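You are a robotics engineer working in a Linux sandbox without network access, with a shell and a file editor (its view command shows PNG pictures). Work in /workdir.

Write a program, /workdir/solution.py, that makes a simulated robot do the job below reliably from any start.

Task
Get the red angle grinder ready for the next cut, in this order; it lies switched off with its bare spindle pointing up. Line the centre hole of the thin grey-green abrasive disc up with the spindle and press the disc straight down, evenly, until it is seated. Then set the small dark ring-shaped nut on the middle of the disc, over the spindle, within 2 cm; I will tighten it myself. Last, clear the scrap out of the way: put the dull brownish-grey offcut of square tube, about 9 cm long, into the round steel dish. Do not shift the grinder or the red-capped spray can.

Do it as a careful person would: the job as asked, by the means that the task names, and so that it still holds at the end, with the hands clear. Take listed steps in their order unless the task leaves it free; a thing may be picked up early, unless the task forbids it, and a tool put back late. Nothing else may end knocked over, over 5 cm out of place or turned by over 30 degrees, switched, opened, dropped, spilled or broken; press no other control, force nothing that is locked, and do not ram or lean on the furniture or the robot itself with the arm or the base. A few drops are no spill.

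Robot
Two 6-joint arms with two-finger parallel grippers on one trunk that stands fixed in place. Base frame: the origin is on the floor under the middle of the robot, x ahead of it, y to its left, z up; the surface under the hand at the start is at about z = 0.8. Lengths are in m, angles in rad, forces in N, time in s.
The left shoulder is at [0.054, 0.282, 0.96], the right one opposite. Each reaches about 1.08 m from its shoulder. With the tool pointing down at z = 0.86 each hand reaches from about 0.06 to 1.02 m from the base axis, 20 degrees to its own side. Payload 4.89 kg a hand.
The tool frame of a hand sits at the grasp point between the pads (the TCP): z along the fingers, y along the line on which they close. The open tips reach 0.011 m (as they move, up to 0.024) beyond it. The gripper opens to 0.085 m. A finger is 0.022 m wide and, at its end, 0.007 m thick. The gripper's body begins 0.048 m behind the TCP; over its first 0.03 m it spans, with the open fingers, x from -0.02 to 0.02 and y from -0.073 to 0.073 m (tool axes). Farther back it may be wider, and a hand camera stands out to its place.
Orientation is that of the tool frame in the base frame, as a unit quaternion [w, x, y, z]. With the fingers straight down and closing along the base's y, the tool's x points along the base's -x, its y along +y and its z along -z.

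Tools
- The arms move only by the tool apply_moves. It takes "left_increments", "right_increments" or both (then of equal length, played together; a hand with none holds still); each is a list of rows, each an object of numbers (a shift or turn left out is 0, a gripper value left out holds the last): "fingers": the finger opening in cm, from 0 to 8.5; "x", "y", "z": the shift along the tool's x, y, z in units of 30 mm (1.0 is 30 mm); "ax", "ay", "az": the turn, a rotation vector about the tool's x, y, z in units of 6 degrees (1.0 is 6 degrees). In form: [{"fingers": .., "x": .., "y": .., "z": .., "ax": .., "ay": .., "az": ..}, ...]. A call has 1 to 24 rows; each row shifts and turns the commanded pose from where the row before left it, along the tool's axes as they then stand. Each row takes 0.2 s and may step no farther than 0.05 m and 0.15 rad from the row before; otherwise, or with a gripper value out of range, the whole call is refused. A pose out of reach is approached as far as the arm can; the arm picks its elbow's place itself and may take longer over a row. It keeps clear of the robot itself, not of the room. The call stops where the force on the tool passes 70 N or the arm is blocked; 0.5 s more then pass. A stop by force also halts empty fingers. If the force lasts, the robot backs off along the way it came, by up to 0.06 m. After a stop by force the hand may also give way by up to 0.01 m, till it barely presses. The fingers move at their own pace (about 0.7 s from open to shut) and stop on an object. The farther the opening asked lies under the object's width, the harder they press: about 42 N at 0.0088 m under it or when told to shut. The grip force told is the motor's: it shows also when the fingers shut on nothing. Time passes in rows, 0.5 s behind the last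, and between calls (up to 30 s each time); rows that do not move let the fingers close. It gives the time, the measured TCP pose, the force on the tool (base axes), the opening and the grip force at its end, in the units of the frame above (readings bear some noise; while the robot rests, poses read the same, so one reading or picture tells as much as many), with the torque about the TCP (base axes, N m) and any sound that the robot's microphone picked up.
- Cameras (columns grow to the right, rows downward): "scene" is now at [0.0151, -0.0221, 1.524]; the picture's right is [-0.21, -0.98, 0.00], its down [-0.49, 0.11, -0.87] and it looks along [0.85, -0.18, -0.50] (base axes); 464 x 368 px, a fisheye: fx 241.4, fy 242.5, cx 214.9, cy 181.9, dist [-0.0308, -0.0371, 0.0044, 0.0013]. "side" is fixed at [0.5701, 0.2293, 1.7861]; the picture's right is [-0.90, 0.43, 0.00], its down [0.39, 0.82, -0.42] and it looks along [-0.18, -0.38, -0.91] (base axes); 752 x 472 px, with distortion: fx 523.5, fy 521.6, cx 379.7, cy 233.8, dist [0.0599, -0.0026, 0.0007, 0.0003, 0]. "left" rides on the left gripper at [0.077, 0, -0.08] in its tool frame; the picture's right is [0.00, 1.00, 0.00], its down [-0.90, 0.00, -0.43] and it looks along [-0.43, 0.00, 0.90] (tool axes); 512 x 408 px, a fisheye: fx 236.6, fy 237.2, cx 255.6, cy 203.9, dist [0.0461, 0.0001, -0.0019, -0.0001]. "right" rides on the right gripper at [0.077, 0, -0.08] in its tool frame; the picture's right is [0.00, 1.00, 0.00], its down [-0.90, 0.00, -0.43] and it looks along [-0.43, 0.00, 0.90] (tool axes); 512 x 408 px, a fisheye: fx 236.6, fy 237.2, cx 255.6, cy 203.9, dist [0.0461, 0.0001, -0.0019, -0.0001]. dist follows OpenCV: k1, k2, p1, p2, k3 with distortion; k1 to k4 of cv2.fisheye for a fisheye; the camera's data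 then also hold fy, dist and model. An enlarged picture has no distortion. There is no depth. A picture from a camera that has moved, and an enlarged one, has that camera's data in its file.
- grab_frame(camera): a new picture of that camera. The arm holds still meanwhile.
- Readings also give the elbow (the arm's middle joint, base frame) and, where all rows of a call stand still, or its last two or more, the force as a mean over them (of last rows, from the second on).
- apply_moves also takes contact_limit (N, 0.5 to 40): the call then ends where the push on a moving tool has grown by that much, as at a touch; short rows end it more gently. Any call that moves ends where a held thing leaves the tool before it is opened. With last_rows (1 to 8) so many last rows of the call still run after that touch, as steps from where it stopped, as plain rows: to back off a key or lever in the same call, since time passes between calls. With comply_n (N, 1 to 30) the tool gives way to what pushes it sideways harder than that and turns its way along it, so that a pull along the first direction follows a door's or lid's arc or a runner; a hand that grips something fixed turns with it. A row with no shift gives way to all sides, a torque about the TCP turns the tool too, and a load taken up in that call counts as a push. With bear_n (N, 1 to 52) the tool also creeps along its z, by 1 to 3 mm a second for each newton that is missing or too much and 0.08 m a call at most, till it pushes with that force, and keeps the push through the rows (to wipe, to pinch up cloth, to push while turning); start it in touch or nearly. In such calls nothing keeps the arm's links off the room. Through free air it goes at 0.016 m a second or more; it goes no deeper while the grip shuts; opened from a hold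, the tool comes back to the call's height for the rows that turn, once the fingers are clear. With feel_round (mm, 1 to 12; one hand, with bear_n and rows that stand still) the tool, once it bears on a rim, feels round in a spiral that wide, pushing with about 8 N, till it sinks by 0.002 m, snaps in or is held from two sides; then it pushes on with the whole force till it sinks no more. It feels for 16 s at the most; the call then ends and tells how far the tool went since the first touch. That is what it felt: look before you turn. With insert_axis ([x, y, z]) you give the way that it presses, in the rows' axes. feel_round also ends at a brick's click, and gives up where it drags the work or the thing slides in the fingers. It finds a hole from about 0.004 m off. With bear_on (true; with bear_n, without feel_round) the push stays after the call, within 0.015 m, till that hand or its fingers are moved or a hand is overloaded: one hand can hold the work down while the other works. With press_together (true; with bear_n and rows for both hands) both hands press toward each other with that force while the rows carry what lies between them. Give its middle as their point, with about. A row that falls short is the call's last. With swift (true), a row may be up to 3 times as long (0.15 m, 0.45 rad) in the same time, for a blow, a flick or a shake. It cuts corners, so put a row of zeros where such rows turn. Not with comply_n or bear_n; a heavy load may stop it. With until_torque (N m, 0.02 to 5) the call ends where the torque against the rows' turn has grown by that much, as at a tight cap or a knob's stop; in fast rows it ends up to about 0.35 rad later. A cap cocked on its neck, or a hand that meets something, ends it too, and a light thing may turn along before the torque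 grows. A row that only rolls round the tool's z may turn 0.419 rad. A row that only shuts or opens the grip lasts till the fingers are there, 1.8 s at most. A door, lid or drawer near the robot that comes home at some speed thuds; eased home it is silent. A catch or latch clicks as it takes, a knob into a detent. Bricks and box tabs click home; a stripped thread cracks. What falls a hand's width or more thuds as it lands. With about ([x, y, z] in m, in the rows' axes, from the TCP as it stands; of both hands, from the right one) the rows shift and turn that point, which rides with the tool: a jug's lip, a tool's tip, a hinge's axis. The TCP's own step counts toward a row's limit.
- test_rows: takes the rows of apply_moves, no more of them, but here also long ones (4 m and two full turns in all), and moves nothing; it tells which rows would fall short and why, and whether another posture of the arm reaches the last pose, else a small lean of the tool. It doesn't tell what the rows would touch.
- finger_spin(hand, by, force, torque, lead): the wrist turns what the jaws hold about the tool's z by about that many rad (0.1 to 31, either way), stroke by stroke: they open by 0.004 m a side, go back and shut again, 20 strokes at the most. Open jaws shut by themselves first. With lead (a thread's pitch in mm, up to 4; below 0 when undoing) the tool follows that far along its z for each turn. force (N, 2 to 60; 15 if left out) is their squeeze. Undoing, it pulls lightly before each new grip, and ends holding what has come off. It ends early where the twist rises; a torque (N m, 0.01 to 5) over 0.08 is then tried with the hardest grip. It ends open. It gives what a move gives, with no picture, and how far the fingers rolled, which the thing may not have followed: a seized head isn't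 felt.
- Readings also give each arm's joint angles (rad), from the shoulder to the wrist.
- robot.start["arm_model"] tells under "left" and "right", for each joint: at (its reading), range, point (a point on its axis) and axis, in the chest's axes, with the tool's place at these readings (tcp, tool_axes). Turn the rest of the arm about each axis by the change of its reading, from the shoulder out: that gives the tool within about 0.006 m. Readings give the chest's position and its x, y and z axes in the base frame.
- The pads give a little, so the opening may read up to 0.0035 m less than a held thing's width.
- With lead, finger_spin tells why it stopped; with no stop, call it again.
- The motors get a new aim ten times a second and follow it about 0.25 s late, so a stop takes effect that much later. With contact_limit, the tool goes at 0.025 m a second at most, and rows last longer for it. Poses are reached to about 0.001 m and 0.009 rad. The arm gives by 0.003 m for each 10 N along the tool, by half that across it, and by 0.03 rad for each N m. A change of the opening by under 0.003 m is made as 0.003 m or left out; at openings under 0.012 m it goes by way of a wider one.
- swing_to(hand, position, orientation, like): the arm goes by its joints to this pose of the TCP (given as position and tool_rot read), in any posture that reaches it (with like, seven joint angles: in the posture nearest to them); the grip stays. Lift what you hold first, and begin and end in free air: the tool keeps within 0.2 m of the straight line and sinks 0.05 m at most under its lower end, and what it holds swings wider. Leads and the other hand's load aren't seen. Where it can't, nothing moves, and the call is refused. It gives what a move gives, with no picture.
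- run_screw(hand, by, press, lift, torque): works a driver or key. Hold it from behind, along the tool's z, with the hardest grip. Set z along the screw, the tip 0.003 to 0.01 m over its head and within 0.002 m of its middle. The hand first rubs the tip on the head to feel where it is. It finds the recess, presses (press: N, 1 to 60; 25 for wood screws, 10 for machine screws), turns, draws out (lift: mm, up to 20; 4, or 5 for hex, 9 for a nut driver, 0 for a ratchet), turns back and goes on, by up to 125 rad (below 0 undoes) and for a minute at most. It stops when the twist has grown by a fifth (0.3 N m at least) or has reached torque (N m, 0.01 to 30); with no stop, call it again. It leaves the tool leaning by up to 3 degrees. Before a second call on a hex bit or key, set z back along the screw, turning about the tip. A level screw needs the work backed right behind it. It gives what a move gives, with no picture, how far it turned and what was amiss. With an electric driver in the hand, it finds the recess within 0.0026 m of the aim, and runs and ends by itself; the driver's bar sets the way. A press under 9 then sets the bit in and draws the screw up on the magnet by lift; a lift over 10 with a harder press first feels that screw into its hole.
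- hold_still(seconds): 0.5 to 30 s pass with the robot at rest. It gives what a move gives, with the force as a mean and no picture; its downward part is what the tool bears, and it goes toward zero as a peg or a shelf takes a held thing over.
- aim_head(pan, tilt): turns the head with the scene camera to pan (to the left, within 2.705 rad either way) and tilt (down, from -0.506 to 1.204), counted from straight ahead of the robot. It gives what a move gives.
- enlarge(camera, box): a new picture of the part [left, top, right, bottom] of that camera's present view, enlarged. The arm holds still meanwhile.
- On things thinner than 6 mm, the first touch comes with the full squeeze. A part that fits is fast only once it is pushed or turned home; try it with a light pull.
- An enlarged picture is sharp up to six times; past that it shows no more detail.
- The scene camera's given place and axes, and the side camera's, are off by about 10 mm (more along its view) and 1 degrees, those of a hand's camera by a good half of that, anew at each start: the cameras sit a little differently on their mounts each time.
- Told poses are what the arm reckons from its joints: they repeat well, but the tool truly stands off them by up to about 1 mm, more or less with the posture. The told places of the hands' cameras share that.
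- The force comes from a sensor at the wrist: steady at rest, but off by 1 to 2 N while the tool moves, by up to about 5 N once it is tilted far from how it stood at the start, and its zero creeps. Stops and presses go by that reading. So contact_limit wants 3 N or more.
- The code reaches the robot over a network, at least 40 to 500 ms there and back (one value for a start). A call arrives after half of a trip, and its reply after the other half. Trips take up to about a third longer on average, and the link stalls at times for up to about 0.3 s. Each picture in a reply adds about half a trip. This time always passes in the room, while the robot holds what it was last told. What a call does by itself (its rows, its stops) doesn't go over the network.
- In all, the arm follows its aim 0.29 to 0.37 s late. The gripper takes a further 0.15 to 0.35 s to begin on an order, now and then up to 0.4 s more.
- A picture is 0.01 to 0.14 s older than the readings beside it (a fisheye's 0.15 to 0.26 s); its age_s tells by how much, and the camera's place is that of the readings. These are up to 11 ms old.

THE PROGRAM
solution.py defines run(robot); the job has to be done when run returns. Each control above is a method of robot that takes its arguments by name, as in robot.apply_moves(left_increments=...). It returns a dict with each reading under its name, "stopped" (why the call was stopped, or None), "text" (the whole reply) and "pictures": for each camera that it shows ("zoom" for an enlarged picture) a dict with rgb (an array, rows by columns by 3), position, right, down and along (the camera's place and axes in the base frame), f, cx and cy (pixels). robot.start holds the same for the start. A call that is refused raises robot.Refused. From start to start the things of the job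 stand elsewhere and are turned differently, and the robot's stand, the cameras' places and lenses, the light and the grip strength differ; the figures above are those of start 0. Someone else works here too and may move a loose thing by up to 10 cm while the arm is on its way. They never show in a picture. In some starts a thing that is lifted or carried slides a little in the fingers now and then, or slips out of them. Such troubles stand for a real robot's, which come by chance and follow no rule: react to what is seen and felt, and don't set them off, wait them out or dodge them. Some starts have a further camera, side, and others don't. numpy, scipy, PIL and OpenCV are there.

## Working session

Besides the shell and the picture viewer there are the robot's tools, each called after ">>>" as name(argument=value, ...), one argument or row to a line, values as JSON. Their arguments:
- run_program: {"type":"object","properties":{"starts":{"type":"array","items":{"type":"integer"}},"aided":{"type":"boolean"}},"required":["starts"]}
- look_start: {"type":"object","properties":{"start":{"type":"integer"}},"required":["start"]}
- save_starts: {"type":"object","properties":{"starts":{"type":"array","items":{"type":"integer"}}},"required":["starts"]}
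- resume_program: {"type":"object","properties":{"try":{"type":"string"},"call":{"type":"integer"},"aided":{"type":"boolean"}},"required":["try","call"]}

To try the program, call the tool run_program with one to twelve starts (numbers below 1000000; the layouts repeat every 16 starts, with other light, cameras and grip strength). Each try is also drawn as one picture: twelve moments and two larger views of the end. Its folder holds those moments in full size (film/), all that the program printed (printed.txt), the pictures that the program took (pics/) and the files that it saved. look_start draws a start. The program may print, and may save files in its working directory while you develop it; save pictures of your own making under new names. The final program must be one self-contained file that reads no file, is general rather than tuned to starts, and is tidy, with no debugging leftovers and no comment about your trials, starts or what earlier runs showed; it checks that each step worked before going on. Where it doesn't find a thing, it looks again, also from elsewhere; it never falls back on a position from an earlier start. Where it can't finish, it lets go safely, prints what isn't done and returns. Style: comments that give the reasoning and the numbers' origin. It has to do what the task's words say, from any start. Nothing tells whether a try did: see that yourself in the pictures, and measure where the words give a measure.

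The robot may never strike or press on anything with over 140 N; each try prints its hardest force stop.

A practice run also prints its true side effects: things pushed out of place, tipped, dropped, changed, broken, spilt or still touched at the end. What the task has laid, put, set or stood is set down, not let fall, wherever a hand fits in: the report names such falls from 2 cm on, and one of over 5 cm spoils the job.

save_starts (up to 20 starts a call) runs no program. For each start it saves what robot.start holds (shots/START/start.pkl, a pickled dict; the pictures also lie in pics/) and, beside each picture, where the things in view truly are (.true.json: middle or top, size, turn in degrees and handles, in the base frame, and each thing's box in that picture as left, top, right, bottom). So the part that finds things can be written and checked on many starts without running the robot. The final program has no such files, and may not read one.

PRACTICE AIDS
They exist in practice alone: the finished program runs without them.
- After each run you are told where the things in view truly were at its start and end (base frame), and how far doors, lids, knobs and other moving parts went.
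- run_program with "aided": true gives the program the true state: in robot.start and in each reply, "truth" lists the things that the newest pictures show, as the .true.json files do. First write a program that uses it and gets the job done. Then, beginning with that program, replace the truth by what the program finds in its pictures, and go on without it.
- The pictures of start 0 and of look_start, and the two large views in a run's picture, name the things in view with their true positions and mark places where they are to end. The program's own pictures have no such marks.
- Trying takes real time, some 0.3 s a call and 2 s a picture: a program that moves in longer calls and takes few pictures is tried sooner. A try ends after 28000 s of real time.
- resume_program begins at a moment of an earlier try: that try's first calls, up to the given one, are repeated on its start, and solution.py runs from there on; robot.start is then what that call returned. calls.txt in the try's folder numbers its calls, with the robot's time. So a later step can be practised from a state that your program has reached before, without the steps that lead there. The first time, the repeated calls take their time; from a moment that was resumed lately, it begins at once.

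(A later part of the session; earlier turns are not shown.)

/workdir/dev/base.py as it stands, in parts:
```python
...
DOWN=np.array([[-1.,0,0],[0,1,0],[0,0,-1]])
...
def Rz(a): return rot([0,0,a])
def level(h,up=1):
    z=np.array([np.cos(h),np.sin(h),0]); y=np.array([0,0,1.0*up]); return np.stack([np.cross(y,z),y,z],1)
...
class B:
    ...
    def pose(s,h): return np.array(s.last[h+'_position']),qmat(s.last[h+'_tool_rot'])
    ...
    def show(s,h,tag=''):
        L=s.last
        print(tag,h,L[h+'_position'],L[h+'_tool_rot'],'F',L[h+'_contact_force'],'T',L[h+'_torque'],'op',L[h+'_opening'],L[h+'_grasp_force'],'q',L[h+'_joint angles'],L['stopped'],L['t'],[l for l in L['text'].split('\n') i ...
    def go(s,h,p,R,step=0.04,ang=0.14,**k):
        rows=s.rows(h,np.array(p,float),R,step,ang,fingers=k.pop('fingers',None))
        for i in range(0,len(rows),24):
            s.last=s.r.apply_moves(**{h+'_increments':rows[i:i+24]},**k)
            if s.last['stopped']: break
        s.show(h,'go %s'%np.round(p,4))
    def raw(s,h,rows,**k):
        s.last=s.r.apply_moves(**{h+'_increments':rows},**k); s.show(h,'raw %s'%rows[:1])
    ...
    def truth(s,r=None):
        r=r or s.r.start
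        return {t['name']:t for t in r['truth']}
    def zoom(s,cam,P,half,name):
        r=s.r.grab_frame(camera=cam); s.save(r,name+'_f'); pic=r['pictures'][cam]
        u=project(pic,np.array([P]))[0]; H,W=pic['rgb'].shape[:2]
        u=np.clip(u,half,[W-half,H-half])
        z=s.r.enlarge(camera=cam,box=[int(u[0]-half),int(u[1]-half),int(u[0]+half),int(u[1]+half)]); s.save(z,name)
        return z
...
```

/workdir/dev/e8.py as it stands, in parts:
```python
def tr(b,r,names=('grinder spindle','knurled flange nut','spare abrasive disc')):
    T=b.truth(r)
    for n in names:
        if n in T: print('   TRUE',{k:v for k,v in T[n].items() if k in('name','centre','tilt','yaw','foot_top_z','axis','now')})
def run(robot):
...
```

View /tmp/m_left.png

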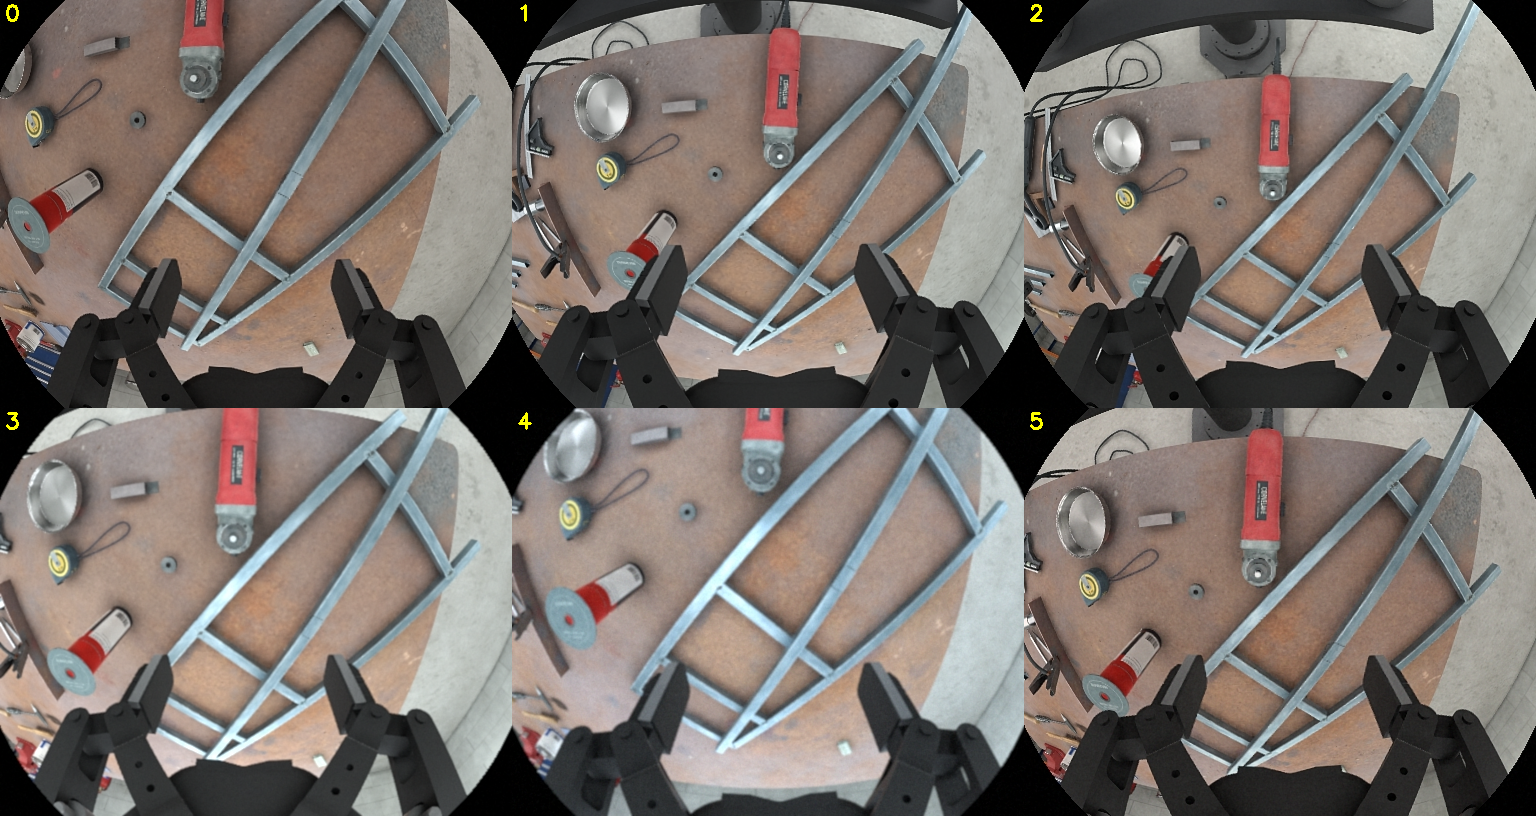

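View /tmp/m_right.png

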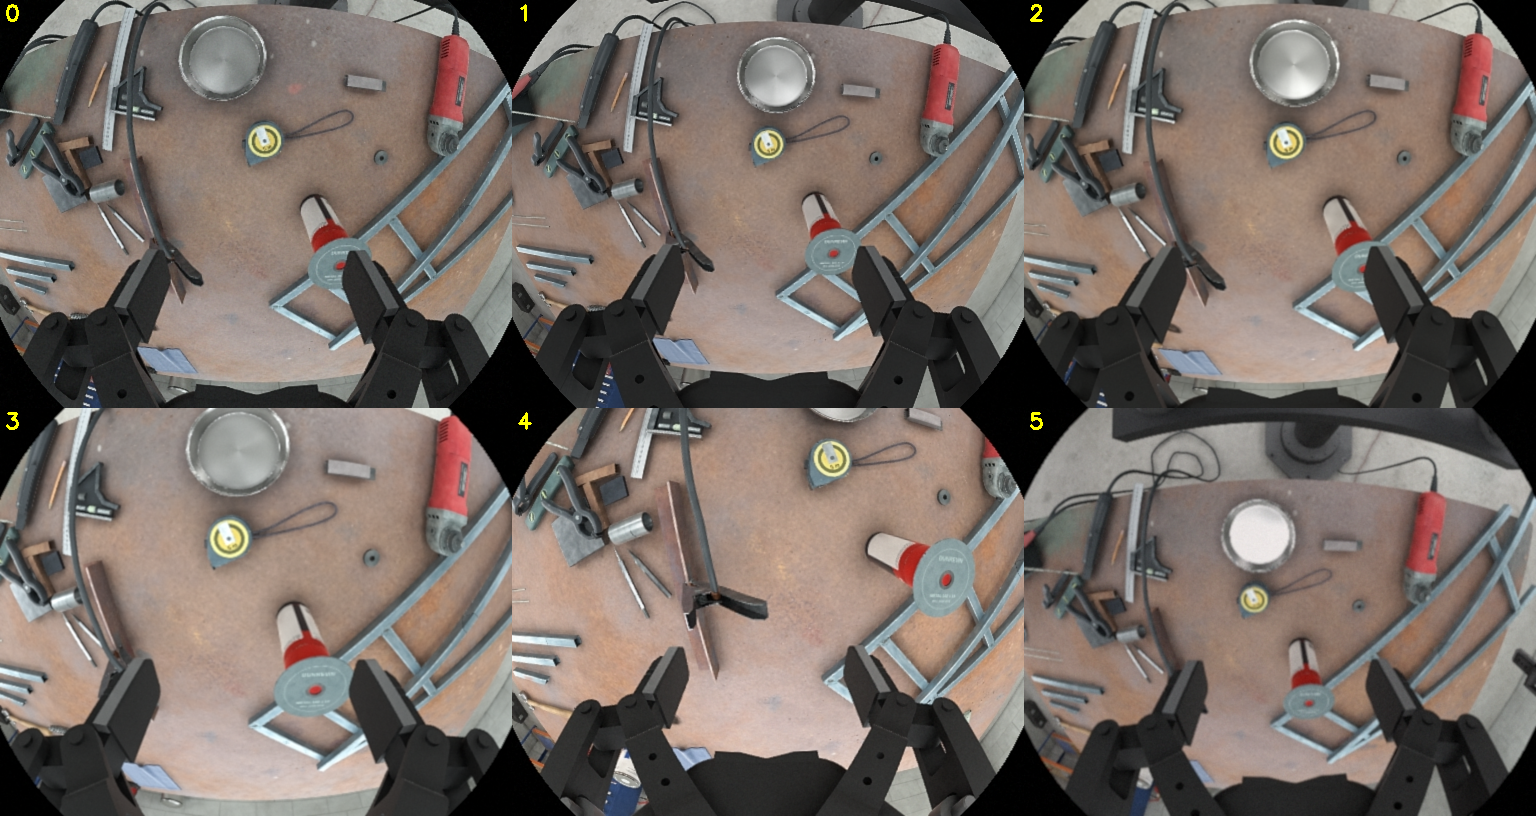

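View /tmp/m_scene.png

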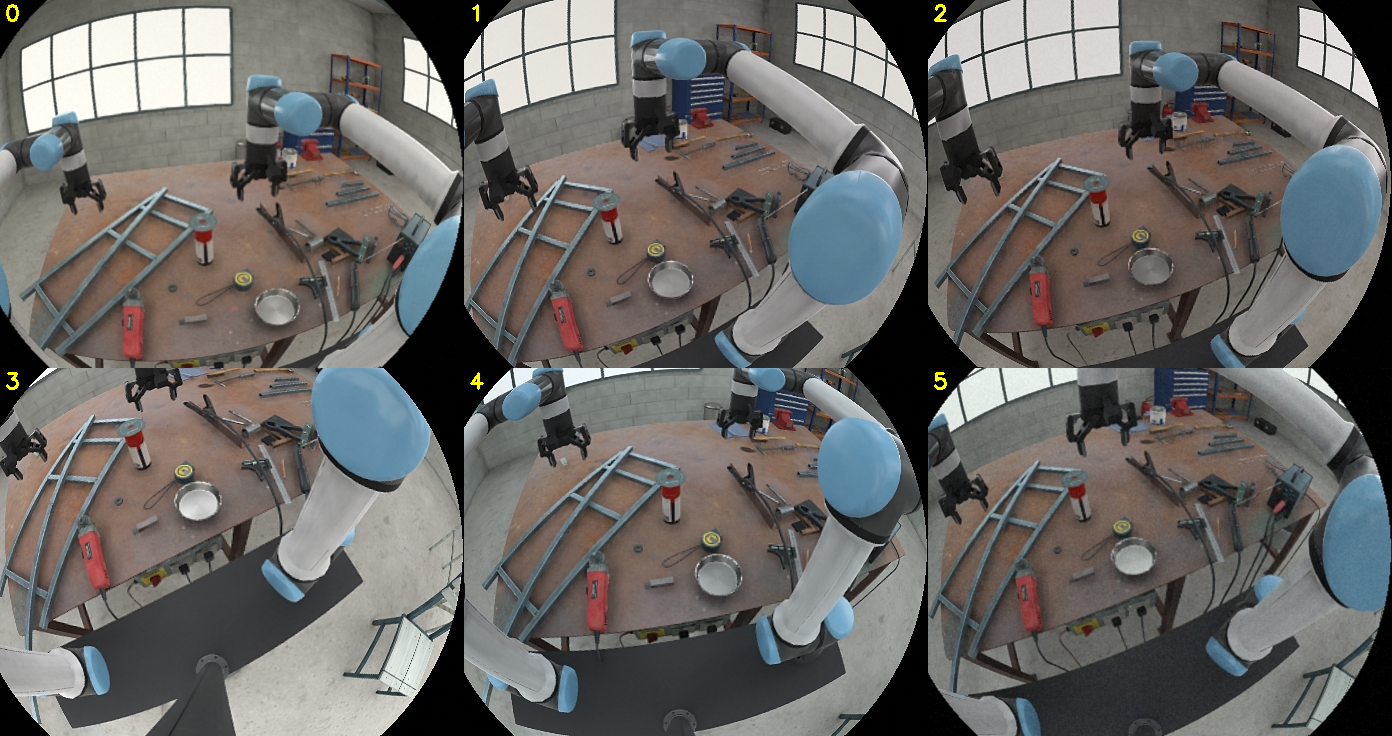

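```bash
cd /workdir; cut -c1-330 runs/010_start0/printed.txt | sed -e "s/'centre'//" | head -90; cat runs/010_start0/calls.txt | tail -70 | cut -c1-160 | head -40
```

```text
raw [{'fingers': 4.4}] left [0.482, 0.1756, 0.9124] [0.002, 0.0, 1.0, 0.003] F [-0.3, 0.3, 0.5] T [-0.03, -0.04, 0.0] op 0.0443 0.2 q [0.25, 0.117, 0.0, 2.073, 2.192, 1.576, 0.25] None 102.1 []
go [0.492 0.175 0.93 ] left [0.4915, 0.1747, 0.9306] [0.0, 0.0, 1.0, -0.002] F [-0.3, -0.3, 0.1] T [0.04, -0.06, 0.0] op 0.0443 0.0 q [0.241, 0.11, 0.0, 2.026, 2.138, 1.567, 0.243] None 103.0 []
go [0.492 0.175 0.93 ] left [0.4923, 0.1748, 0.9304] [0.0, 0.94, -0.34, -0.002] F [-0.4, 0.4, -0.1] T [-0.06, -0.04, 0.0] op 0.0443 0.0 q [0.243, 0.113, 0.0, 2.019, 2.129, 1.571, 2.69] None 107.3 []
go [0.492 0.175 0.93 ] left [0.4914, 0.175, 0.9294] [0.0, 0.94, -0.341, -0.002] F [-0.1, 0.2, -0.1] T [-0.03, 0.0, 0.0] op 0.0443 0.0 q [0.243, 0.113, 0.0, 2.025, 2.133, 1.571, 2.688] None 108.2 []
go [0.492  0.175  0.9125] left [0.4931, 0.1757, 0.9132] [0.0, 0.939, -0.345, 0.002] F [0.3, 0.3, 0.2] T [-0.04, 0.04, 0.01] op 0.0443 0.1 q [0.241, 0.136, 0.0, 2.049, 2.19, 1.571, 2.677] None 109.3 []
go [0.4824 0.0654 0.8805] right [0.4827, 0.0651, 0.8806] [-0.705, 0.708, -0.03, 0.03] F [5.1, 2.7, 0.5] T [-0.05, 0.02, 0.68] op 0.0 33.8 q [0.257, 0.599, 0.0, 1.97, 0.988, -0.342, 1.56] None 110.8 []
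go [0.4842 0.0853 0.8805] right [0.4841, 0.0855, 0.8808] [0.708, -0.705, 0.031, -0.032] F [5.1, 2.6, 0.6] T [-0.08, 0.01, 0.68] op 0.0 33.9 q [0.298, 0.616, 0.0, 1.943, 0.998, -0.389, 1.581] None 111.7 []
go [0.4856 0.1013 0.8805] right [0.4857, 0.1015, 0.8805] [0.708, -0.705, 0.032, -0.032] F [4.7, 1.5, 0.6] T [-0.08, 0.03, 0.64] op 0.0 33.5 q [0.332, 0.632, 0.0, 1.909, 0.977, -0.422, 1.578] None 114.0 []
   TRUE {'name': 'grinder spindle', : [0.492, 0.176, 0.875], 'axis': [0.0, 0.02, 1.0], 'now': -0.3}
   TRUE {'name': 'knurled flange nut', : [0.492, 0.177, 0.891], 'yaw': 79.0, 'tilt': 1, 'foot_top_z': [0.887, 0.895]}
   TRUE {'name': 'spare abrasive disc', : [0.492, 0.176, 0.877], 'yaw': 140.0, 'tilt': 1, 'foot_top_z': [0.874, 0.879]}
raw [{'fingers': 2.8}] left [0.4924, 0.1752, 0.9134] [-0.004, 0.939, -0.345, 0.003] F [0.9, 0.6, 3.4] T [-0.01, 0.06, 0.02] op 0.0316 20.5 q [0.244, 0.134, 0.0, 2.051, 2.192, 1.576, 2.681] None 115.7 ['heard: pop']
raw [{'az': 3.5, 'z': 0.0029166666666666664}] left [0.4927, 0.1759, 0.9128] [-0.001, 0.975, 0.222, 0.003] F [0.3, 1.8, 3.0] T [-0.03, -0.01, 0.0] op 0.0316 20.0 q [0.244, 0.138, 0.0, 2.049, 2.19, 1.576, -2.45] None 119.2 []
 right [0.4854, 0.1012, 0.8808] [0.708, -0.705, 0.032, -0.032] F [4.7, 0.6, 1.1] T [-0.05, 0.01, 0.65] op 0.0 33.8 q [0.33, 0.63, 0.0, 1.911, 0.979, -0.421, 1.578] None 119.2 []
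raw [{'fingers': 4.0}] left [0.4925, 0.1751, 0.9113] [-0.002, 0.975, 0.221, 0.003] F [0.3, -0.3, -0.1] T [0.04, 0.04, 0.0] op 0.0409 0.1 q [0.246, 0.14, 0.0, 2.051, 2.194, 1.578, -2.449] None 120.5 []
raw [{'az': -3.5}] left [0.4929, 0.1752, 0.9116] [-0.002, 0.939, -0.344, 0.0] F [-0.3, 0.6, -0.1] T [-0.09, -0.03, 0.01] op 0.0409 0.1 q [0.244, 0.141, 0.0, 2.049, 2.19, 1.574, 2.684] None 124.0 []
   TRUE {'name': 'grinder spindle', : [0.492, 0.176, 0.875], 'axis': [0.0, 0.02, 1.0], 'now': -177.7}
   TRUE {'name': 'knurled flange nut', : [0.492, 0.177, 0.891], 'yaw': 146.0, 'tilt': 1, 'foot_top_z': [0.886, 0.895]}
   TRUE {'name': 'spare abrasive disc', : [0.492, 0.177, 0.877], 'yaw': 111.0, 'tilt': 1, 'foot_top_z': [0.874, 0.879]}
raw [{'fingers': 2.8}] left [0.4929, 0.1756, 0.912] [-0.003, 0.938, -0.345, 0.001] F [3.2, 0.6, -0.1] T [-0.12, -0.08, 0.0] op 0.0316 20.7 q [0.244, 0.14, 0.0, 2.051, 2.194, 1.576, 2.681] None 125.4 []
raw [{'az': 3.5, 'z': 0.0029166666666666664}] left [0.4929, 0.1755, 0.9115] [0.0, 0.976, 0.22, 0.002] F [-0.2, 0.4, 3.1] T [0.02, -0.07, 0.01] op 0.0316 19.6 q [0.243, 0.14, 0.0, 2.051, 2.192, 1.574, -2.456] None 128.9 []
 right [0.4855, 0.1018, 0.8806] [0.708, -0.705, 0.032, -0.032] F [5.2, 2.6, 0.6] T [-0.07, 0.02, 0.7] op 0.0 33.6 q [0.332, 0.63, 0.0, 1.911, 0.977, -0.422, 1.578] None 128.9 []
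raw [{'fingers': 4.0}] left [0.4926, 0.1754, 0.9102] [-0.001, 0.976, 0.22, 0.002] F [0.1, 0.0, 0.2] T [-0.02, 0.02, 0.0] op 0.0409 0.0 q [0.243, 0.141, 0.0, 2.053, 2.196, 1.574, -2.454] None 130.2 []
raw [{'az': -3.5}] left [0.4923, 0.1756, 0.9104] [0.0, 0.939, -0.343, 0.001] F [-0.1, 0.8, 0.2] T [-0.11, -0.01, 0.01] op 0.0409 0.0 q [0.241, 0.14, 0.0, 2.054, 2.197, 1.571, 2.683] None 133.8 []
   TRUE {'name': 'grinder spindle', : [0.492, 0.176, 0.875], 'axis': [0.0, 0.02, 1.0], 'now': -445.4}
   TRUE {'name': 'knurled flange nut', : [0.492, 0.177, 0.89], 'yaw': -145.0, 'tilt': 1, 'foot_top_z': [0.886, 0.895]}
   TRUE {'name': 'spare abrasive disc', : [0.494, 0.178, 0.878], 'yaw': 7.0, 'tilt': 6, 'foot_top_z': [0.869, 0.886]}
raw [{'fingers': 2.8}] left [0.4926, 0.1757, 0.9106] [-0.001, 0.939, -0.344, 0.002] F [0.5, 0.4, 1.2] T [-0.03, 0.02, 0.01] op 0.0316 20.2 q [0.243, 0.14, 0.0, 2.054, 2.197, 1.573, 2.681] None 135.3 []
raw [{'az': 3.5, 'z': 0.0029166666666666664}] left [0.4927, 0.1756, 0.9104] [0.0, 0.975, 0.221, 0.002] F [-0.7, 0.5, 4.7] T [-0.07, 0.0, 0.0] op 0.0316 20.2 q [0.243, 0.141, 0.0, 2.054, 2.197, 1.573, -2.454] None 138.9 []
 right [0.4855, 0.1017, 0.8807] [0.708, -0.705, 0.032, -0.032] F [5.6, 2.5, 0.8] T [-0.09, 0.03, 0.74] op 0.0 33.7 q [0.332, 0.63, 0.0, 1.911, 0.977, -0.422, 1.578] None 138.9 []
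raw [{'fingers': 4.0}] left [0.4927, 0.1757, 0.9104] [0.0, 0.976, 0.219, 0.003] F [-0.3, 0.4, 0.3] T [-0.06, -0.04, 0.0] op 0.0409 0.2 q [0.243, 0.14, 0.0, 2.054, 2.199, 1.573, -2.457] None 140.6 []
raw [{'az': -3.5}] left [0.4926, 0.1755, 0.9087] [-0.001, 0.939, -0.343, 0.001] F [0.0, 0.8, 0.5] T [-0.12, -0.01, -0.01] op 0.0409 0.2 q [0.243, 0.143, 0.0, 2.056, 2.201, 1.573, 2.684] None 144.1 []
   TRUE {'name': 'grinder spindle', : [0.492, 0.176, 0.875], 'axis': [0.0, 0.02, 1.0], 'now': -719.2}
   TRUE {'name': 'knurled flange nut', : [0.492, 0.177, 0.89], 'yaw': -78.0, 'tilt': 1, 'foot_top_z': [0.886, 0.894]}
   TRUE {'name': 'spare abrasive disc', : [0.495, 0.178, 0.878], 'yaw': -170.0, 'tilt': 4, 'foot_top_z': [0.872, 0.884]}
raw [{'fingers': 2.8}] left [0.4929, 0.1756, 0.9089] [-0.002, 0.939, -0.344, 0.002] F [-0.4, 0.5, 0.2] T [-0.06, -0.12, -0.01] op 0.0316 20.3 q [0.243, 0.143, 0.0, 2.056, 2.203, 1.574, 2.681] None 145.7 []
raw [{'az': 3.5, 'z': 0.0029166666666666664}] left [0.493, 0.1753, 0.9087] [-0.002, 0.976, 0.22, 0.0] F [-0.5, 0.4, 3.4] T [-0.08, -0.04, -0.01] op 0.0316 19.7 q [0.244, 0.147, 0.0, 2.051, 2.196, 1.576, -2.456] None 149.2 []
 right [0.4855, 0.1018, 0.8807] [0.708, -0.705, 0.032, -0.032] F [5.4, 2.7, 0.6] T [-0.07, 0.03, 0.71] op 0.0 33.9 q [0.332, 0.63, 0.0, 1.911, 0.977, -0.422, 1.578] None 149.2 []
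raw [{'fingers': 4.0}] left [0.493, 0.1755, 0.9076] [0.0, 0.975, 0.223, 0.004] F [-0.2, 0.5, 0.5] T [-0.08, -0.03, 0.01] op 0.0409 0.0 q [0.244, 0.143, 0.0, 2.059, 2.211, 1.576, -2.447] None 150.4 []
raw [{'az': -3.5}] left [0.4928, 0.1756, 0.9072] [-0.001, 0.939, -0.343, 0.002] F [0.0, 0.5, 0.0] T [-0.08, 0.0, 0.0] op 0.0409 0.0 q [0.243, 0.145, 0.0, 2.058, 2.206, 1.573, 2.684] None 153.9 []
   TRUE {'name': 'grinder spindle', : [0.492, 0.176, 0.875], 'axis': [0.0, 0.02, 1.0], 'now': -993.5}
   TRUE {'name': 'knurled flange nut', : [0.492, 0.177, 0.89], 'yaw': -11.0, 'tilt': 1, 'foot_top_z': [0.886, 0.894]}
   TRUE {'name': 'spare abrasive disc', : [0.495, 0.178, 0.878], 'yaw': 25.0, 'tilt': 5, 'foot_top_z': [0.871, 0.885]}
raw [{'fingers': 2.8}] left [0.493, 0.1757, 0.9074] [-0.002, 0.939, -0.344, 0.002] F [0.1, 0.5, 0.2] T [-0.06, -0.01, -0.01] op 0.0316 20.1 q [0.243, 0.145, 0.0, 2.058, 2.206, 1.573, 2.681] None 155.7 []
raw [{'az': 3.5, 'z': 0.0029166666666666664}] left [0.493, 0.1756, 0.9072] [-0.001, 0.976, 0.219, 0.003] F [-0.5, 0.7, 3.0] T [0.02, 0.04, 0.0] op 0.0316 20.2 q [0.244, 0.145, 0.0, 2.058, 2.208, 1.576, -2.456] None 159.2 []
 right [0.4855, 0.1018, 0.8807] [0.708, -0.705, 0.032, -0.032] F [5.7, 2.6, 0.6] T [-0.08, 0.03, 0.76] op 0.0 34.3 q [0.332, 0.63, 0.0, 1.911, 0.977, -0.422, 1.578] None 159.2 []
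raw [{'fingers': 4.0}] left [0.4928, 0.1755, 0.9061] [-0.002, 0.975, 0.223, 0.003] F [0.0, 0.5, 0.0] T [-0.08, 0.0, -0.01] op 0.0403 0.0 q [0.244, 0.148, 0.0, 2.058, 2.21, 1.576, -2.447] None 160.6 []
raw [{'az': -3.5}] left [0.4919, 0.1758, 0.9058] [-0.001, 0.939, -0.344, 0.001] F [-0.2, 0.8, 0.1] T [-0.12, -0.02, 0.01] op 0.0403 0.0 q [0.241, 0.147, 0.0, 2.061, 2.21, 1.573, 2.681] None 164.1 []
   TRUE {'name': 'grinder spindle', : [0.492, 0.176, 0.875], 'axis': [0.0, 0.02, 1.0], 'now': -1266.6}
   TRUE {'name': 'knurled flange nut', : [0.492, 0.177, 0.89], 'yaw': 56.0, 'tilt': 1, 'foot_top_z': [0.886, 0.894]}
   TRUE {'name': 'spare abrasive disc', : [0.495, 0.178, 0.878], 'yaw': -148.0, 'tilt': 6, 'foot_top_z': [0.871, 0.884]}
raw [{'fingers': 2.8}] left [0.4922, 0.1754, 0.9061] [-0.003, 0.938, -0.345, 0.002] F [-0.4, 0.8, 0.1] T [-0.06, -0.12, -0.01] op 0.0316 20.5 q [0.244, 0.147, 0.0, 2.059, 2.21, 1.576, 2.681] None 165.7 []
raw [{'az': 3.5, 'z': 0.0029166666666666664}] left [0.4923, 0.1749, 0.9062] [-0.002, 0.976, 0.22, 0.0] F [-0.3, 0.2, 3.1] T [-0.05, 0.03, 0.01] op 0.0316 20.6 q [0.244, 0.148, 0.0, 2.056, 2.204, 1.574, -2.454] None 169.2 []
 right [0.4855, 0.1017, 0.8807] [0.708, -0.705, 0.032, -0.032] F [5.5, 2.7, 0.7] T [-0.08, 0.03, 0.73] op 0.0 33.5 q [0.332, 0.63, 0.0, 1.911, 0.977, -0.422, 1.578] None 169.2 []
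raw [{'fingers': 4.0}] left [0.4922, 0.175, 0.9046] [0.0, 0.975, 0.221, 0.004] F [0.0, 0.5, 0.4] T [-0.06, 0.0, 0.0] op 0.0403 0.0 q [0.244, 0.148, 0.0, 2.063, 2.218, 1.574, -2.45] None 170.5 []
raw [{'az': -3.5}] left [0.4924, 0.1751, 0.9048] [-0.003, 0.939, -0.344, 0.003] F [0.2, 0.7, 0.5] T [-0.1, 0.03, 0.0] op 0.0403 0.1 q [0.244, 0.148, 0.0, 2.061, 2.217, 1.576, 2.684] None 174.2 []
   TRUE {'name': 'grinder spindle', : [0.492, 0.174, 0.875], 'axis': [0.0, -0.01, 1.0], 'now': -1540.4}
   TRUE {'name': 'knurled flange nut', : [0.492, 0.174, 0.89], 'yaw': 124.0, 'tilt': 1, 'foot_top_z': [0.886, 0.894]}
   TRUE {'name': 'spare abrasive disc', : [0.494, 0.176, 0.878], 'yaw': 51.0, 'tilt': 5, 'foot_top_z': [0.872, 0.884]}
raw [{'fingers': 2.8}] left [0.4923, 0.1752, 0.9046] [-0.003, 0.939, -0.344, 0.003] F [0.1, 0.9, -0.1] T [-0.15, 0.04, 0.0] op 0.0316 19.8 q [0.244, 0.148, 0.0, 2.063, 2.217, 1.576, 2.683] None 175.9 []
raw [{'az': 3.5, 'z': 0.0029166666666666664}] left [0.4925, 0.175, 0.9045] [-0.002, 0.976, 0.22, 0.0] F [0.1, 0.0, 3.2] T [0.06, 0.08, 0.0] op 0.0316 19.8 q [0.243, 0.152, 0.0, 2.056, 2.204, 1.573, -2.456] None 179.5 []
 right [0.4855, 0.1017, 0.8807] [0.708, -0.705, 0.032, -0.032] F [5.3, 2.5, 0.8] T [-0.11, 0.03, 0.71] op 0.0 33.9 q [0.332, 0.63, 0.0, 1.909, 0.977, -0.422, 1.578] None 179.5 []
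raw [{'fingers': 4.0}] left [0.4924, 0.1753, 0.9034] [-0.001, 0.975, 0.222, 0.003] F [-0.2, 1.4, 0.3] T [-0.21, -0.03, 0.0] op 0.0403 0.0 q [0.244, 0.152, 0.0, 2.063, 2.217, 1.574, -2.45] None 180.8 []
raw [{'az': -3.5}] left [0.4925, 0.1755, 0.903] [-0.003, 0.94, -0.342, 0.001] F [-0.2, 0.7, 0.1] T [-0.1, -0.03, 0.01] op 0.0403 0.1 q [0.244, 0.154, 0.0, 2.061, 2.218, 1.578, 2.688] None 184.3 []
   TRUE {'name': 'grinder spindle', : [0.492, 0.176, 0.875], 'axis': [0.0, 0.02, 1.0], 'now': -1815.3}
   TRUE {'name': 'knurled flange nut', : [0.492, 0.177, 0.89], 'yaw': -169.0, 'tilt': 1, 'foot_top_z': [0.886, 0.894]}
   TRUE {'name': 'spare abrasive disc', : [0.493, 0.177, 0.877], 'yaw': -113.0, 'tilt': 1, 'foot_top_z': [0.874, 0.879]}
raw [{'fingers': 2.8}] left [0.4928, 0.1756, 0.9034] [-0.004, 0.939, -0.344, 0.001] F [0.2, 1.1, 0.4] T [-0.11, 0.01, 0.01] op 0.0316 20.0 q [0.244, 0.152, 0.0, 2.061, 2.218, 1.578, 2.684] None 186.3 []
raw [{'az': 3.5, 'z': 0.0029166666666666664}] left [0.4929, 0.1746, 0.9024] [-0.003, 0.975, 0.221, 0.002] F [3.6, -0.9, 2.0] T [-0.03, 0.08, 0.08] op 0.0316 20.1 q [0.246, 0.157, 0.0, 2.059, 2.217, 1.578, -2.45] None 190.2 []
 right [0.4854, 0.1017, 0.8816] [0.708, -0.705, 0.031, -0.032] F [4.3, 2.4, 3.6] T [0.02, 0.02, 0.73] op 0.0 33.7 q [0.332, 0.63, 0.0, 1.911, 0.984, -0.421, 1.583] None 190.2 []
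raw [{'fingers': 4.0}] left [0.4928, 0.1744, 0.9026] [-0.004, 0.976, 0.22, 0.002] F [-0.3, 0.3, 0.6] T [-0.12, 0.0, 0.01] op 0.0403 0.2 q [0.248, 0.157, 0.0, 2.058, 2.213, 1.58, -2.45] None 191.9 []
raw [{'az': -3.5}] left [0.4925, 0.1751, 0.9022] [-0.002, 0.939, -0.343, 0.002] F [-0.4, 0.5, 2.7] T [-0.06, -0.05, 0.01] op 0.0403 0.8 q [0.244, 0.154, 0.0, 2.063, 2.222, 1.574, 2.684] None 195.4 []
   TRUE {'name': 'grinder spindle', : [0.492, 0.173, 0.875], 'axis': [0.0, -0.03, 1.0], 'now': -1928.4}
   TRUE {'name': 'knurled flange nut', : [0.492, 0.173, 0.889], 'yaw': -97.0, 'tilt': 2, 'foot_top_z': [0.885, 0.894]}
   TRUE {'name': 'spare abrasive disc', : [0.492, 0.173, 0.878], 'yaw': -159.0, 'tilt': 3, 'foot_top_z': [0.874, 0.882]}
raw [{'fingers': 2.8}] left [0.4916, 0.1748, 0.9031] [-0.002, 0.939, -0.344, 0.0] F [-3.5, -1.3, 3.7] T [-0.07, 0.02, -0.01] op 0.0313 20.1 q [0.244, 0.154, 0.0, 2.061, 2.217, 1.574, 2.683] None 197.3 []
raw [{'az': 3.5, 'z': 0.0029166666666666664}] left [0.4916, 0.1746, 0.9019] [-0.003, 0.976, 0.22, 0.002] F [-2.9, -0.5, 3.6] T [0.03, 0.06, 0.04] op 0.0313 19.4 q [0.246, 0.155, 0.0, 2.063, 2.218, 1.578, -2.452] None 201.2 ['heard: snap']
 right [0.4851, 0.1019, 0.8817] [0.708, -0.705, 0.031, -0.032] F [4.1, 3.2, 4.5] T [0.0, 0.03, 0.74] op 0.0 33.7 q [0.332, 0.63, 0.0, 1.911, 0.984, -0.421, 1.583] None 201.2 ['heard: snap']
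raw [{'fingers': 4.0}] left [0.4916, 0.1743, 0.9019] [-0.004, 0.976, 0.217, 0.003] F [-0.3, 0.6, 0.4] T [-0.09, -0.04, 0.01] op 0.0403 0.0 q [0.25, 0.155, 0.0, 2.061, 2.218, 1.581, -2.454] None 202.7 []
raw [{'az': -3.5}] left [0.4922, 0.1751, 0.9008] [-0.003, 0.939, -0.344, 0.0] F [-0.1, 0.5, 0.6] T [-0.07, -0.03, 0.0] op 0.0403 0.3 q [0.244, 0.155, 0.0, 2.065, 2.222, 1.576, 2.684] None 206.2 []
   TRUE {'name': 'grinder spindle', : [0.492, 0.173, 0.875], 'axis': [0.0, -0.03, 1.0], 'now': -1930.1}
   TRUE {'name': 'knurled flange nut', : [0.492, 0.173, 0.888], 'yaw': -29.0, 'tilt': 2, 'foot_top_z': [0.884, 0.892]}
   TRUE {'name': 'spare abrasive disc', : [0.492, 0.173, 0.877], 'yaw': -159.0, 'tilt': 2, 'foot_top_z': [0.874, 0.88]}
100 97.3 s grab_frame
101 97.5 s enlarge
102 97.6 s grab_frame
103 97.8 s enlarge
104 99.4 s apply_moves
105 100.5 s hold_still
106 102.1 s apply_moves
107 103.0 s apply_moves
108 107.3 s apply_moves
109 108.2 s apply_moves
110 109.3 s apply_moves
111 110.8 s apply_moves
112 111.7 s apply_moves
113 114.0 s apply_moves
114 114.1 s grab_frame
115 114.3 s enlarge
116 115.7 s apply_moves
117 119.2 s apply_moves
118 120.5 s apply_moves
119 124.0 s apply_moves
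120 124.1 s grab_frame
121 124.2 s enlarge
122 125.4 s apply_moves
123 128.9 s apply_moves
124 130.2 s apply_moves
125 133.8 s apply_moves
126 133.8 s grab_frame
127 134.0 s enlarge
128 135.3 s apply_moves
129 138.9 s apply_moves
130 140.6 s apply_moves
131 144.1 s apply_moves
132 144.2 s grab_frame
133 144.4 s enlarge
134 145.7 s apply_moves
135 149.2 s apply_moves
136 150.4 s apply_moves
137 153.9 s apply_moves
138 154.0 s grab_frame
139 154.1 s enlarge
```

```bash
cd /workdir; cut -c1-400 runs/009_start0/printed.txt | head -60; cat dev/e7.py; ls runs/010_start0 runs/010_start0/film
```

```text
raw [{'fingers': 4.4}] left [0.482, 0.1756, 0.9124] [0.002, 0.0, 1.0, 0.003] F [-0.3, 0.3, 0.5] T [-0.03, -0.04, 0.0] op 0.0443 0.2 q [0.25, 0.117, 0.0, 2.073, 2.192, 1.576, 0.25] None 102.1 []
go [0.492 0.175 0.93 ] left [0.4915, 0.1747, 0.9306] [0.0, 0.0, 1.0, -0.002] F [-0.3, -0.3, 0.1] T [0.04, -0.06, 0.0] op 0.0443 0.0 q [0.241, 0.11, 0.0, 2.026, 2.138, 1.567, 0.243] None 103.0 []
go [0.492 0.175 0.93 ] left [0.4925, 0.1754, 0.9295] [0.001, -0.675, 0.738, 0.002] F [-0.5, 0.4, -0.1] T [-0.05, -0.07, 0.0] op 0.0443 0.0 q [0.243, 0.115, 0.0, 2.023, 2.135, 1.574, 1.724] None 105.9 []
go [0.492  0.175  0.9115] left [0.4921, 0.1745, 0.9112] [0.001, -0.677, 0.736, 0.002] F [-0.8, 0.8, 0.5] T [-0.1, -0.11, 0.01] op 0.0443 0.2 q [0.246, 0.141, 0.0, 2.047, 2.187, 1.574, 1.735] None 106.8 []
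go [0.4824 0.0654 0.877 ] right [0.4825, 0.0653, 0.8763] [-0.706, 0.707, -0.03, 0.03] F [5.2, 2.6, 0.5] T [-0.06, 0.02, 0.69] op 0.0149 0.0 q [0.257, 0.609, 0.0, 1.972, 1.007, -0.34, 1.569] None 108.5 []
go [0.4824 0.0654 0.877 ] right [0.4826, 0.0653, 0.8776] [-0.706, 0.707, -0.033, 0.033] F [5.0, 2.7, 0.6] T [-0.06, 0.02, 0.67] op 0.0149 0.0 q [0.258, 0.604, 0.0, 1.977, 1.007, -0.351, 1.569] None 109.4 []
go [0.4864 0.1112 0.877 ] right [0.4865, 0.1112, 0.8778] [0.707, -0.706, 0.029, -0.029] F [5.0, 2.8, 0.8] T [-0.1, 0.01, 0.66] op 0.0149 0.1 q [0.347, 0.648, 0.0, 1.883, 0.958, -0.429, 1.569] None 112.5 []
   TRUE {'name': 'grinder spindle', 'centre': [0.492, 0.176, 0.875], 'axis': [0.0, 0.02, 1.0], 'now': -0.3}
   TRUE {'name': 'knurled flange nut', 'centre': [0.492, 0.177, 0.891], 'yaw': 79.0, 'tilt': 1, 'foot_top_z': [0.887, 0.895]}
   TRUE {'name': 'angle grinder', 'centre': [0.371, 0.181, 0.834], 'yaw': -3.0, 'tilt': 1, 'foot_top_z': [0.799, 0.87]}
raw [{'fingers': 0}] right [0.4866, 0.111, 0.8777] [0.709, -0.704, 0.029, -0.029] F [5.0, 2.7, 0.7] T [-0.07, 0.02, 0.67] op 0.0019 36.5 q [0.347, 0.648, 0.0, 1.89, 0.984, -0.431, 1.587] None 114.2 ['heard: pop']
   TRUE {'name': 'grinder spindle', 'centre': [0.492, 0.175, 0.875], 'axis': [0.0, 0.02, 1.0], 'now': 0.3}
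   TRUE {'name': 'knurled flange nut', 'centre': [0.492, 0.176, 0.891], 'yaw': 79.0, 'tilt': 1, 'foot_top_z': [0.887, 0.895]}
   TRUE {'name': 'angle grinder', 'centre': [0.371, 0.181, 0.834], 'yaw': -3.0, 'tilt': 1, 'foot_top_z': [0.799, 0.87]}
spin left [0.4917, 0.1771, 0.9124] [-0.001, 0.52, 0.854, -0.002] F [0.1, 0.1, -0.1] T [-0.02, 0.01, -0.01] op 0.0477 0.0 q [0.237, 0.134, 0.0, 2.051, 2.183, 1.567, -0.857] None 158.9 ['fingers rolled: 12.008', 'strokes: 5']
 right [0.4865, 0.1111, 0.8777] [0.709, -0.704, 0.029, -0.029] F [5.2, 2.7, 0.8] T [-0.08, 0.03, 0.7] op 0.0019 35.9 q [0.347, 0.649, 0.0, 1.89, 0.984, -0.431, 1.587] None 158.9 ['fingers rolled: 12.008', 'strokes: 5']
   TRUE {'name': 'grinder spindle', 'centre': [0.492, 0.176, 0.875], 'axis': [0.0, 0.02, 1.0], 'now': -650.2}
   TRUE {'name': 'knurled flange nut', 'centre': [0.492, 0.176, 0.891], 'yaw': 108.0, 'tilt': 1, 'foot_top_z': [0.887, 0.895]}
   TRUE {'name': 'angle grinder', 'centre': [0.371, 0.181, 0.834], 'yaw': -3.0, 'tilt': 1, 'foot_top_z': [0.799, 0.87]}
spin left [0.4918, 0.1765, 0.913] [-0.002, 0.262, 0.965, 0.003] F [-1.0, 0.3, 0.3] T [-0.04, -0.15, 0.0] op 0.0471 0.0 q [0.243, 0.136, 0.0, 2.047, 2.18, 1.576, -0.288] None 212.4 ['fingers rolled: 12.008', 'strokes: 6']
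 right [0.4865, 0.1111, 0.8777] [0.709, -0.704, 0.029, -0.029] F [5.3, 2.4, 0.7] T [-0.06, 0.03, 0.7] op 0.0019 36.2 q [0.347, 0.649, 0.0, 1.89, 0.984, -0.431, 1.587] None 212.4 ['fingers rolled: 12.008', 'strokes: 6']
   TRUE {'name': 'grinder spindle', 'centre': [0.492, 0.176, 0.875], 'axis': [0.0, 0.02, 1.0], 'now': -1298.6}
   TRUE {'name': 'knurled flange nut', 'centre': [0.492, 0.176, 0.891], 'yaw': 139.0, 'tilt': 1, 'foot_top_z': [0.887, 0.895]}
   TRUE {'name': 'angle grinder', 'centre': [0.371, 0.181, 0.834], 'yaw': -3.0, 'tilt': 1, 'foot_top_z': [0.799, 0.87]}
spin left [0.4922, 0.1765, 0.9131] [-0.002, -0.013, 1.0, 0.004] F [-0.7, -0.2, 0.5] T [0.02, -0.1, 0.01] op 0.0471 0.0 q [0.243, 0.138, 0.0, 2.046, 2.176, 1.576, 0.269] None 267.9 ['fingers rolled: 12.008', 'strokes: 6']
 right [0.4865, 0.1111, 0.8777] [0.709, -0.704, 0.029, -0.029] F [5.2, 2.6, 0.5] T [-0.05, 0.03, 0.7] op 0.0019 36.2 q [0.347, 0.649, 0.0, 1.89, 0.984, -0.431, 1.587] None 267.9 ['fingers rolled: 12.008', 'strokes: 6']
   TRUE {'name': 'grinder spindle', 'centre': [0.492, 0.176, 0.875], 'axis': [0.0, 0.02, 1.0], 'now': -1946.8}
   TRUE {'name': 'knurled flange nut', 'centre': [0.492, 0.176, 0.891], 'yaw': 169.0, 'tilt': 1, 'foot_top_z': [0.886, 0.895]}
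   TRUE {'name': 'angle grinder', 'centre': [0.371, 0.181, 0.834], 'yaw': -3.0, 'tilt': 1, 'foot_top_z': [0.799, 0.87]}
def tr(b,r,names=('grinder spindle','knurled flange nut','angle grinder')):
    T=b.truth(r)
    for n in names:
        if n in T: print('   TRUE',{k:v for k,v in T[n].items() if k in('name','centre','tilt','yaw','foot_top_z','axis','now')})
def run(robot):
    b=B(robot); sp=np.array([0.492,0.1748,0.875])
    b.last=robot.hold_still(seconds=0.5)
    b.raw('left',[{'fingers':4.4}])
    b.go('left',[0.492,0.175,0.93],DOWN)
    b.go('left',[0.492,0.175,0.93],Rz(np.radians(-5+90))@DOWN)
    b.go('left',[0.492,0.175,0.9115],Rz(np.radians(-5+90))@DOWN)
    R=level(np.radians(85),-1)
    c=np.array([0.492,0.175,0.877])
    b.go('right',c-0.11*R[:,2],R,fingers=1.4)
    b.go('right',c-0.11*R[:,2],R)
    b.go('right',c-0.064*R[:,2],R,step=0.004,contact_limit=3)
    z=b.zoom('right',sp+[0,0,0.015],45,'a');tr(b,z)
    b.raw('right',[{'fingers':0}])
    z=b.zoom('right',sp+[0,0,0.015],45,'b');tr(b,z)
    for i in range(3):
        b.last=robot.finger_spin(hand='left',by=12.0,force=10,lead=1.5); b.show('left','spin'); b.show('right')
        z=b.zoom('right',sp+[0,0,0.015],45,'c%d'%i);tr(b,z)
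runs/010_start0:
a.pkl
a_f.pkl
c0.pkl
c0_f.pkl
c1.pkl
c1_f.pkl
c2.pkl
c2_f.pkl
c3.pkl
c3_f.pkl
c4.pkl
c4_f.pkl
c5.pkl
c5_f.pkl
c6.pkl
c6_f.pkl
c7.pkl
c7_f.pkl
c8.pkl
c8_f.pkl
calls.txt
film
film.png
pics
printed.txt
solution.py

runs/010_start0/film:
00_98s.png
01_103s.png
02_109s.png
03_124s.png
04_134s.png
05_144s.png
06_154s.png
07_164s.png
08_174s.png
09_195s.png
10_206s.png
11_207s.png
```

```bash
cd /workdir; cat > dev/e9.py <<'EOF'
def tr(b,r,names=('grinder spindle','knurled flange nut','spare abrasive disc')):
    T=b.truth(r)
    for n in names:
        if n in T: print('   TRUE',n[:8],{k:v for k,v in T[n].items() if k in('centre','tilt','yaw','foot_top_z','axis','now')})
def run(robot):
    b=B(robot); sp=np.array([0.492,0.1755,0.875])
    b.last=robot.hold_still(seconds=0.5)
    b.raw('left',[{'fingers':4.4}])
    b.go('left',[0.492,0.175,0.93],DOWN)
    R0=Rz(np.radians(140))@DOWN
    b.go('left',[0.492,0.175,0.93],R0)
    R=level(np.radians(85),-1)
    c=np.array([0.492,0.175,0.892])
    b.go('right',c-0.11*R[:,2],R,fingers=0)
    b.go('right',c-0.09*R[:,2],R)
    b.go('right',c-0.066*R[:,2],R,step=0.005)
    z=b.zoom('right',sp+[0,0,0.015],45,'a');tr(b,z)
    for k in range(6):
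        p,_=b.pose('right')
        b.go('right',p-[0,0,0.002],R,step=0.001)
        z=b.zoom('right',sp+[0,0,0.015],45,'b%d'%k);tr(b,z)
        if b.last['right_contact_force'][2]>2.5: break
    ax=np.array(b.truth(z)['knurled flange nut']['centre'])
    b.go('left',[ax[0],ax[1],0.925],R0)
    b.go('left',[ax[0],ax[1],0.914],R0,step=0.004)
    for i in range(9):
        b.raw('left',[{'fingers':2.8}])
        b.raw('left',[{'az':3.5,'z':1.5*21/360/30}]*14,until_torque=0.06)
        b.show('right')
        b.raw('left',[{'fingers':4.0}])
        p,_=b.pose('left')
        n=int(round((2.69-b.last['left_joint angles'][6])/np.radians(21)))
        b.raw('left',[{'az':-3.5}]*max(n,1))
        z=b.zoom('right',sp+[0,0,0.015],45,'c%d'%i);tr(b,z)
        if b.last['left_position'][2]<0.9035: break
EOF
cat dev/base.py dev/e9.py > solution.py
```

```text
(no output)
```

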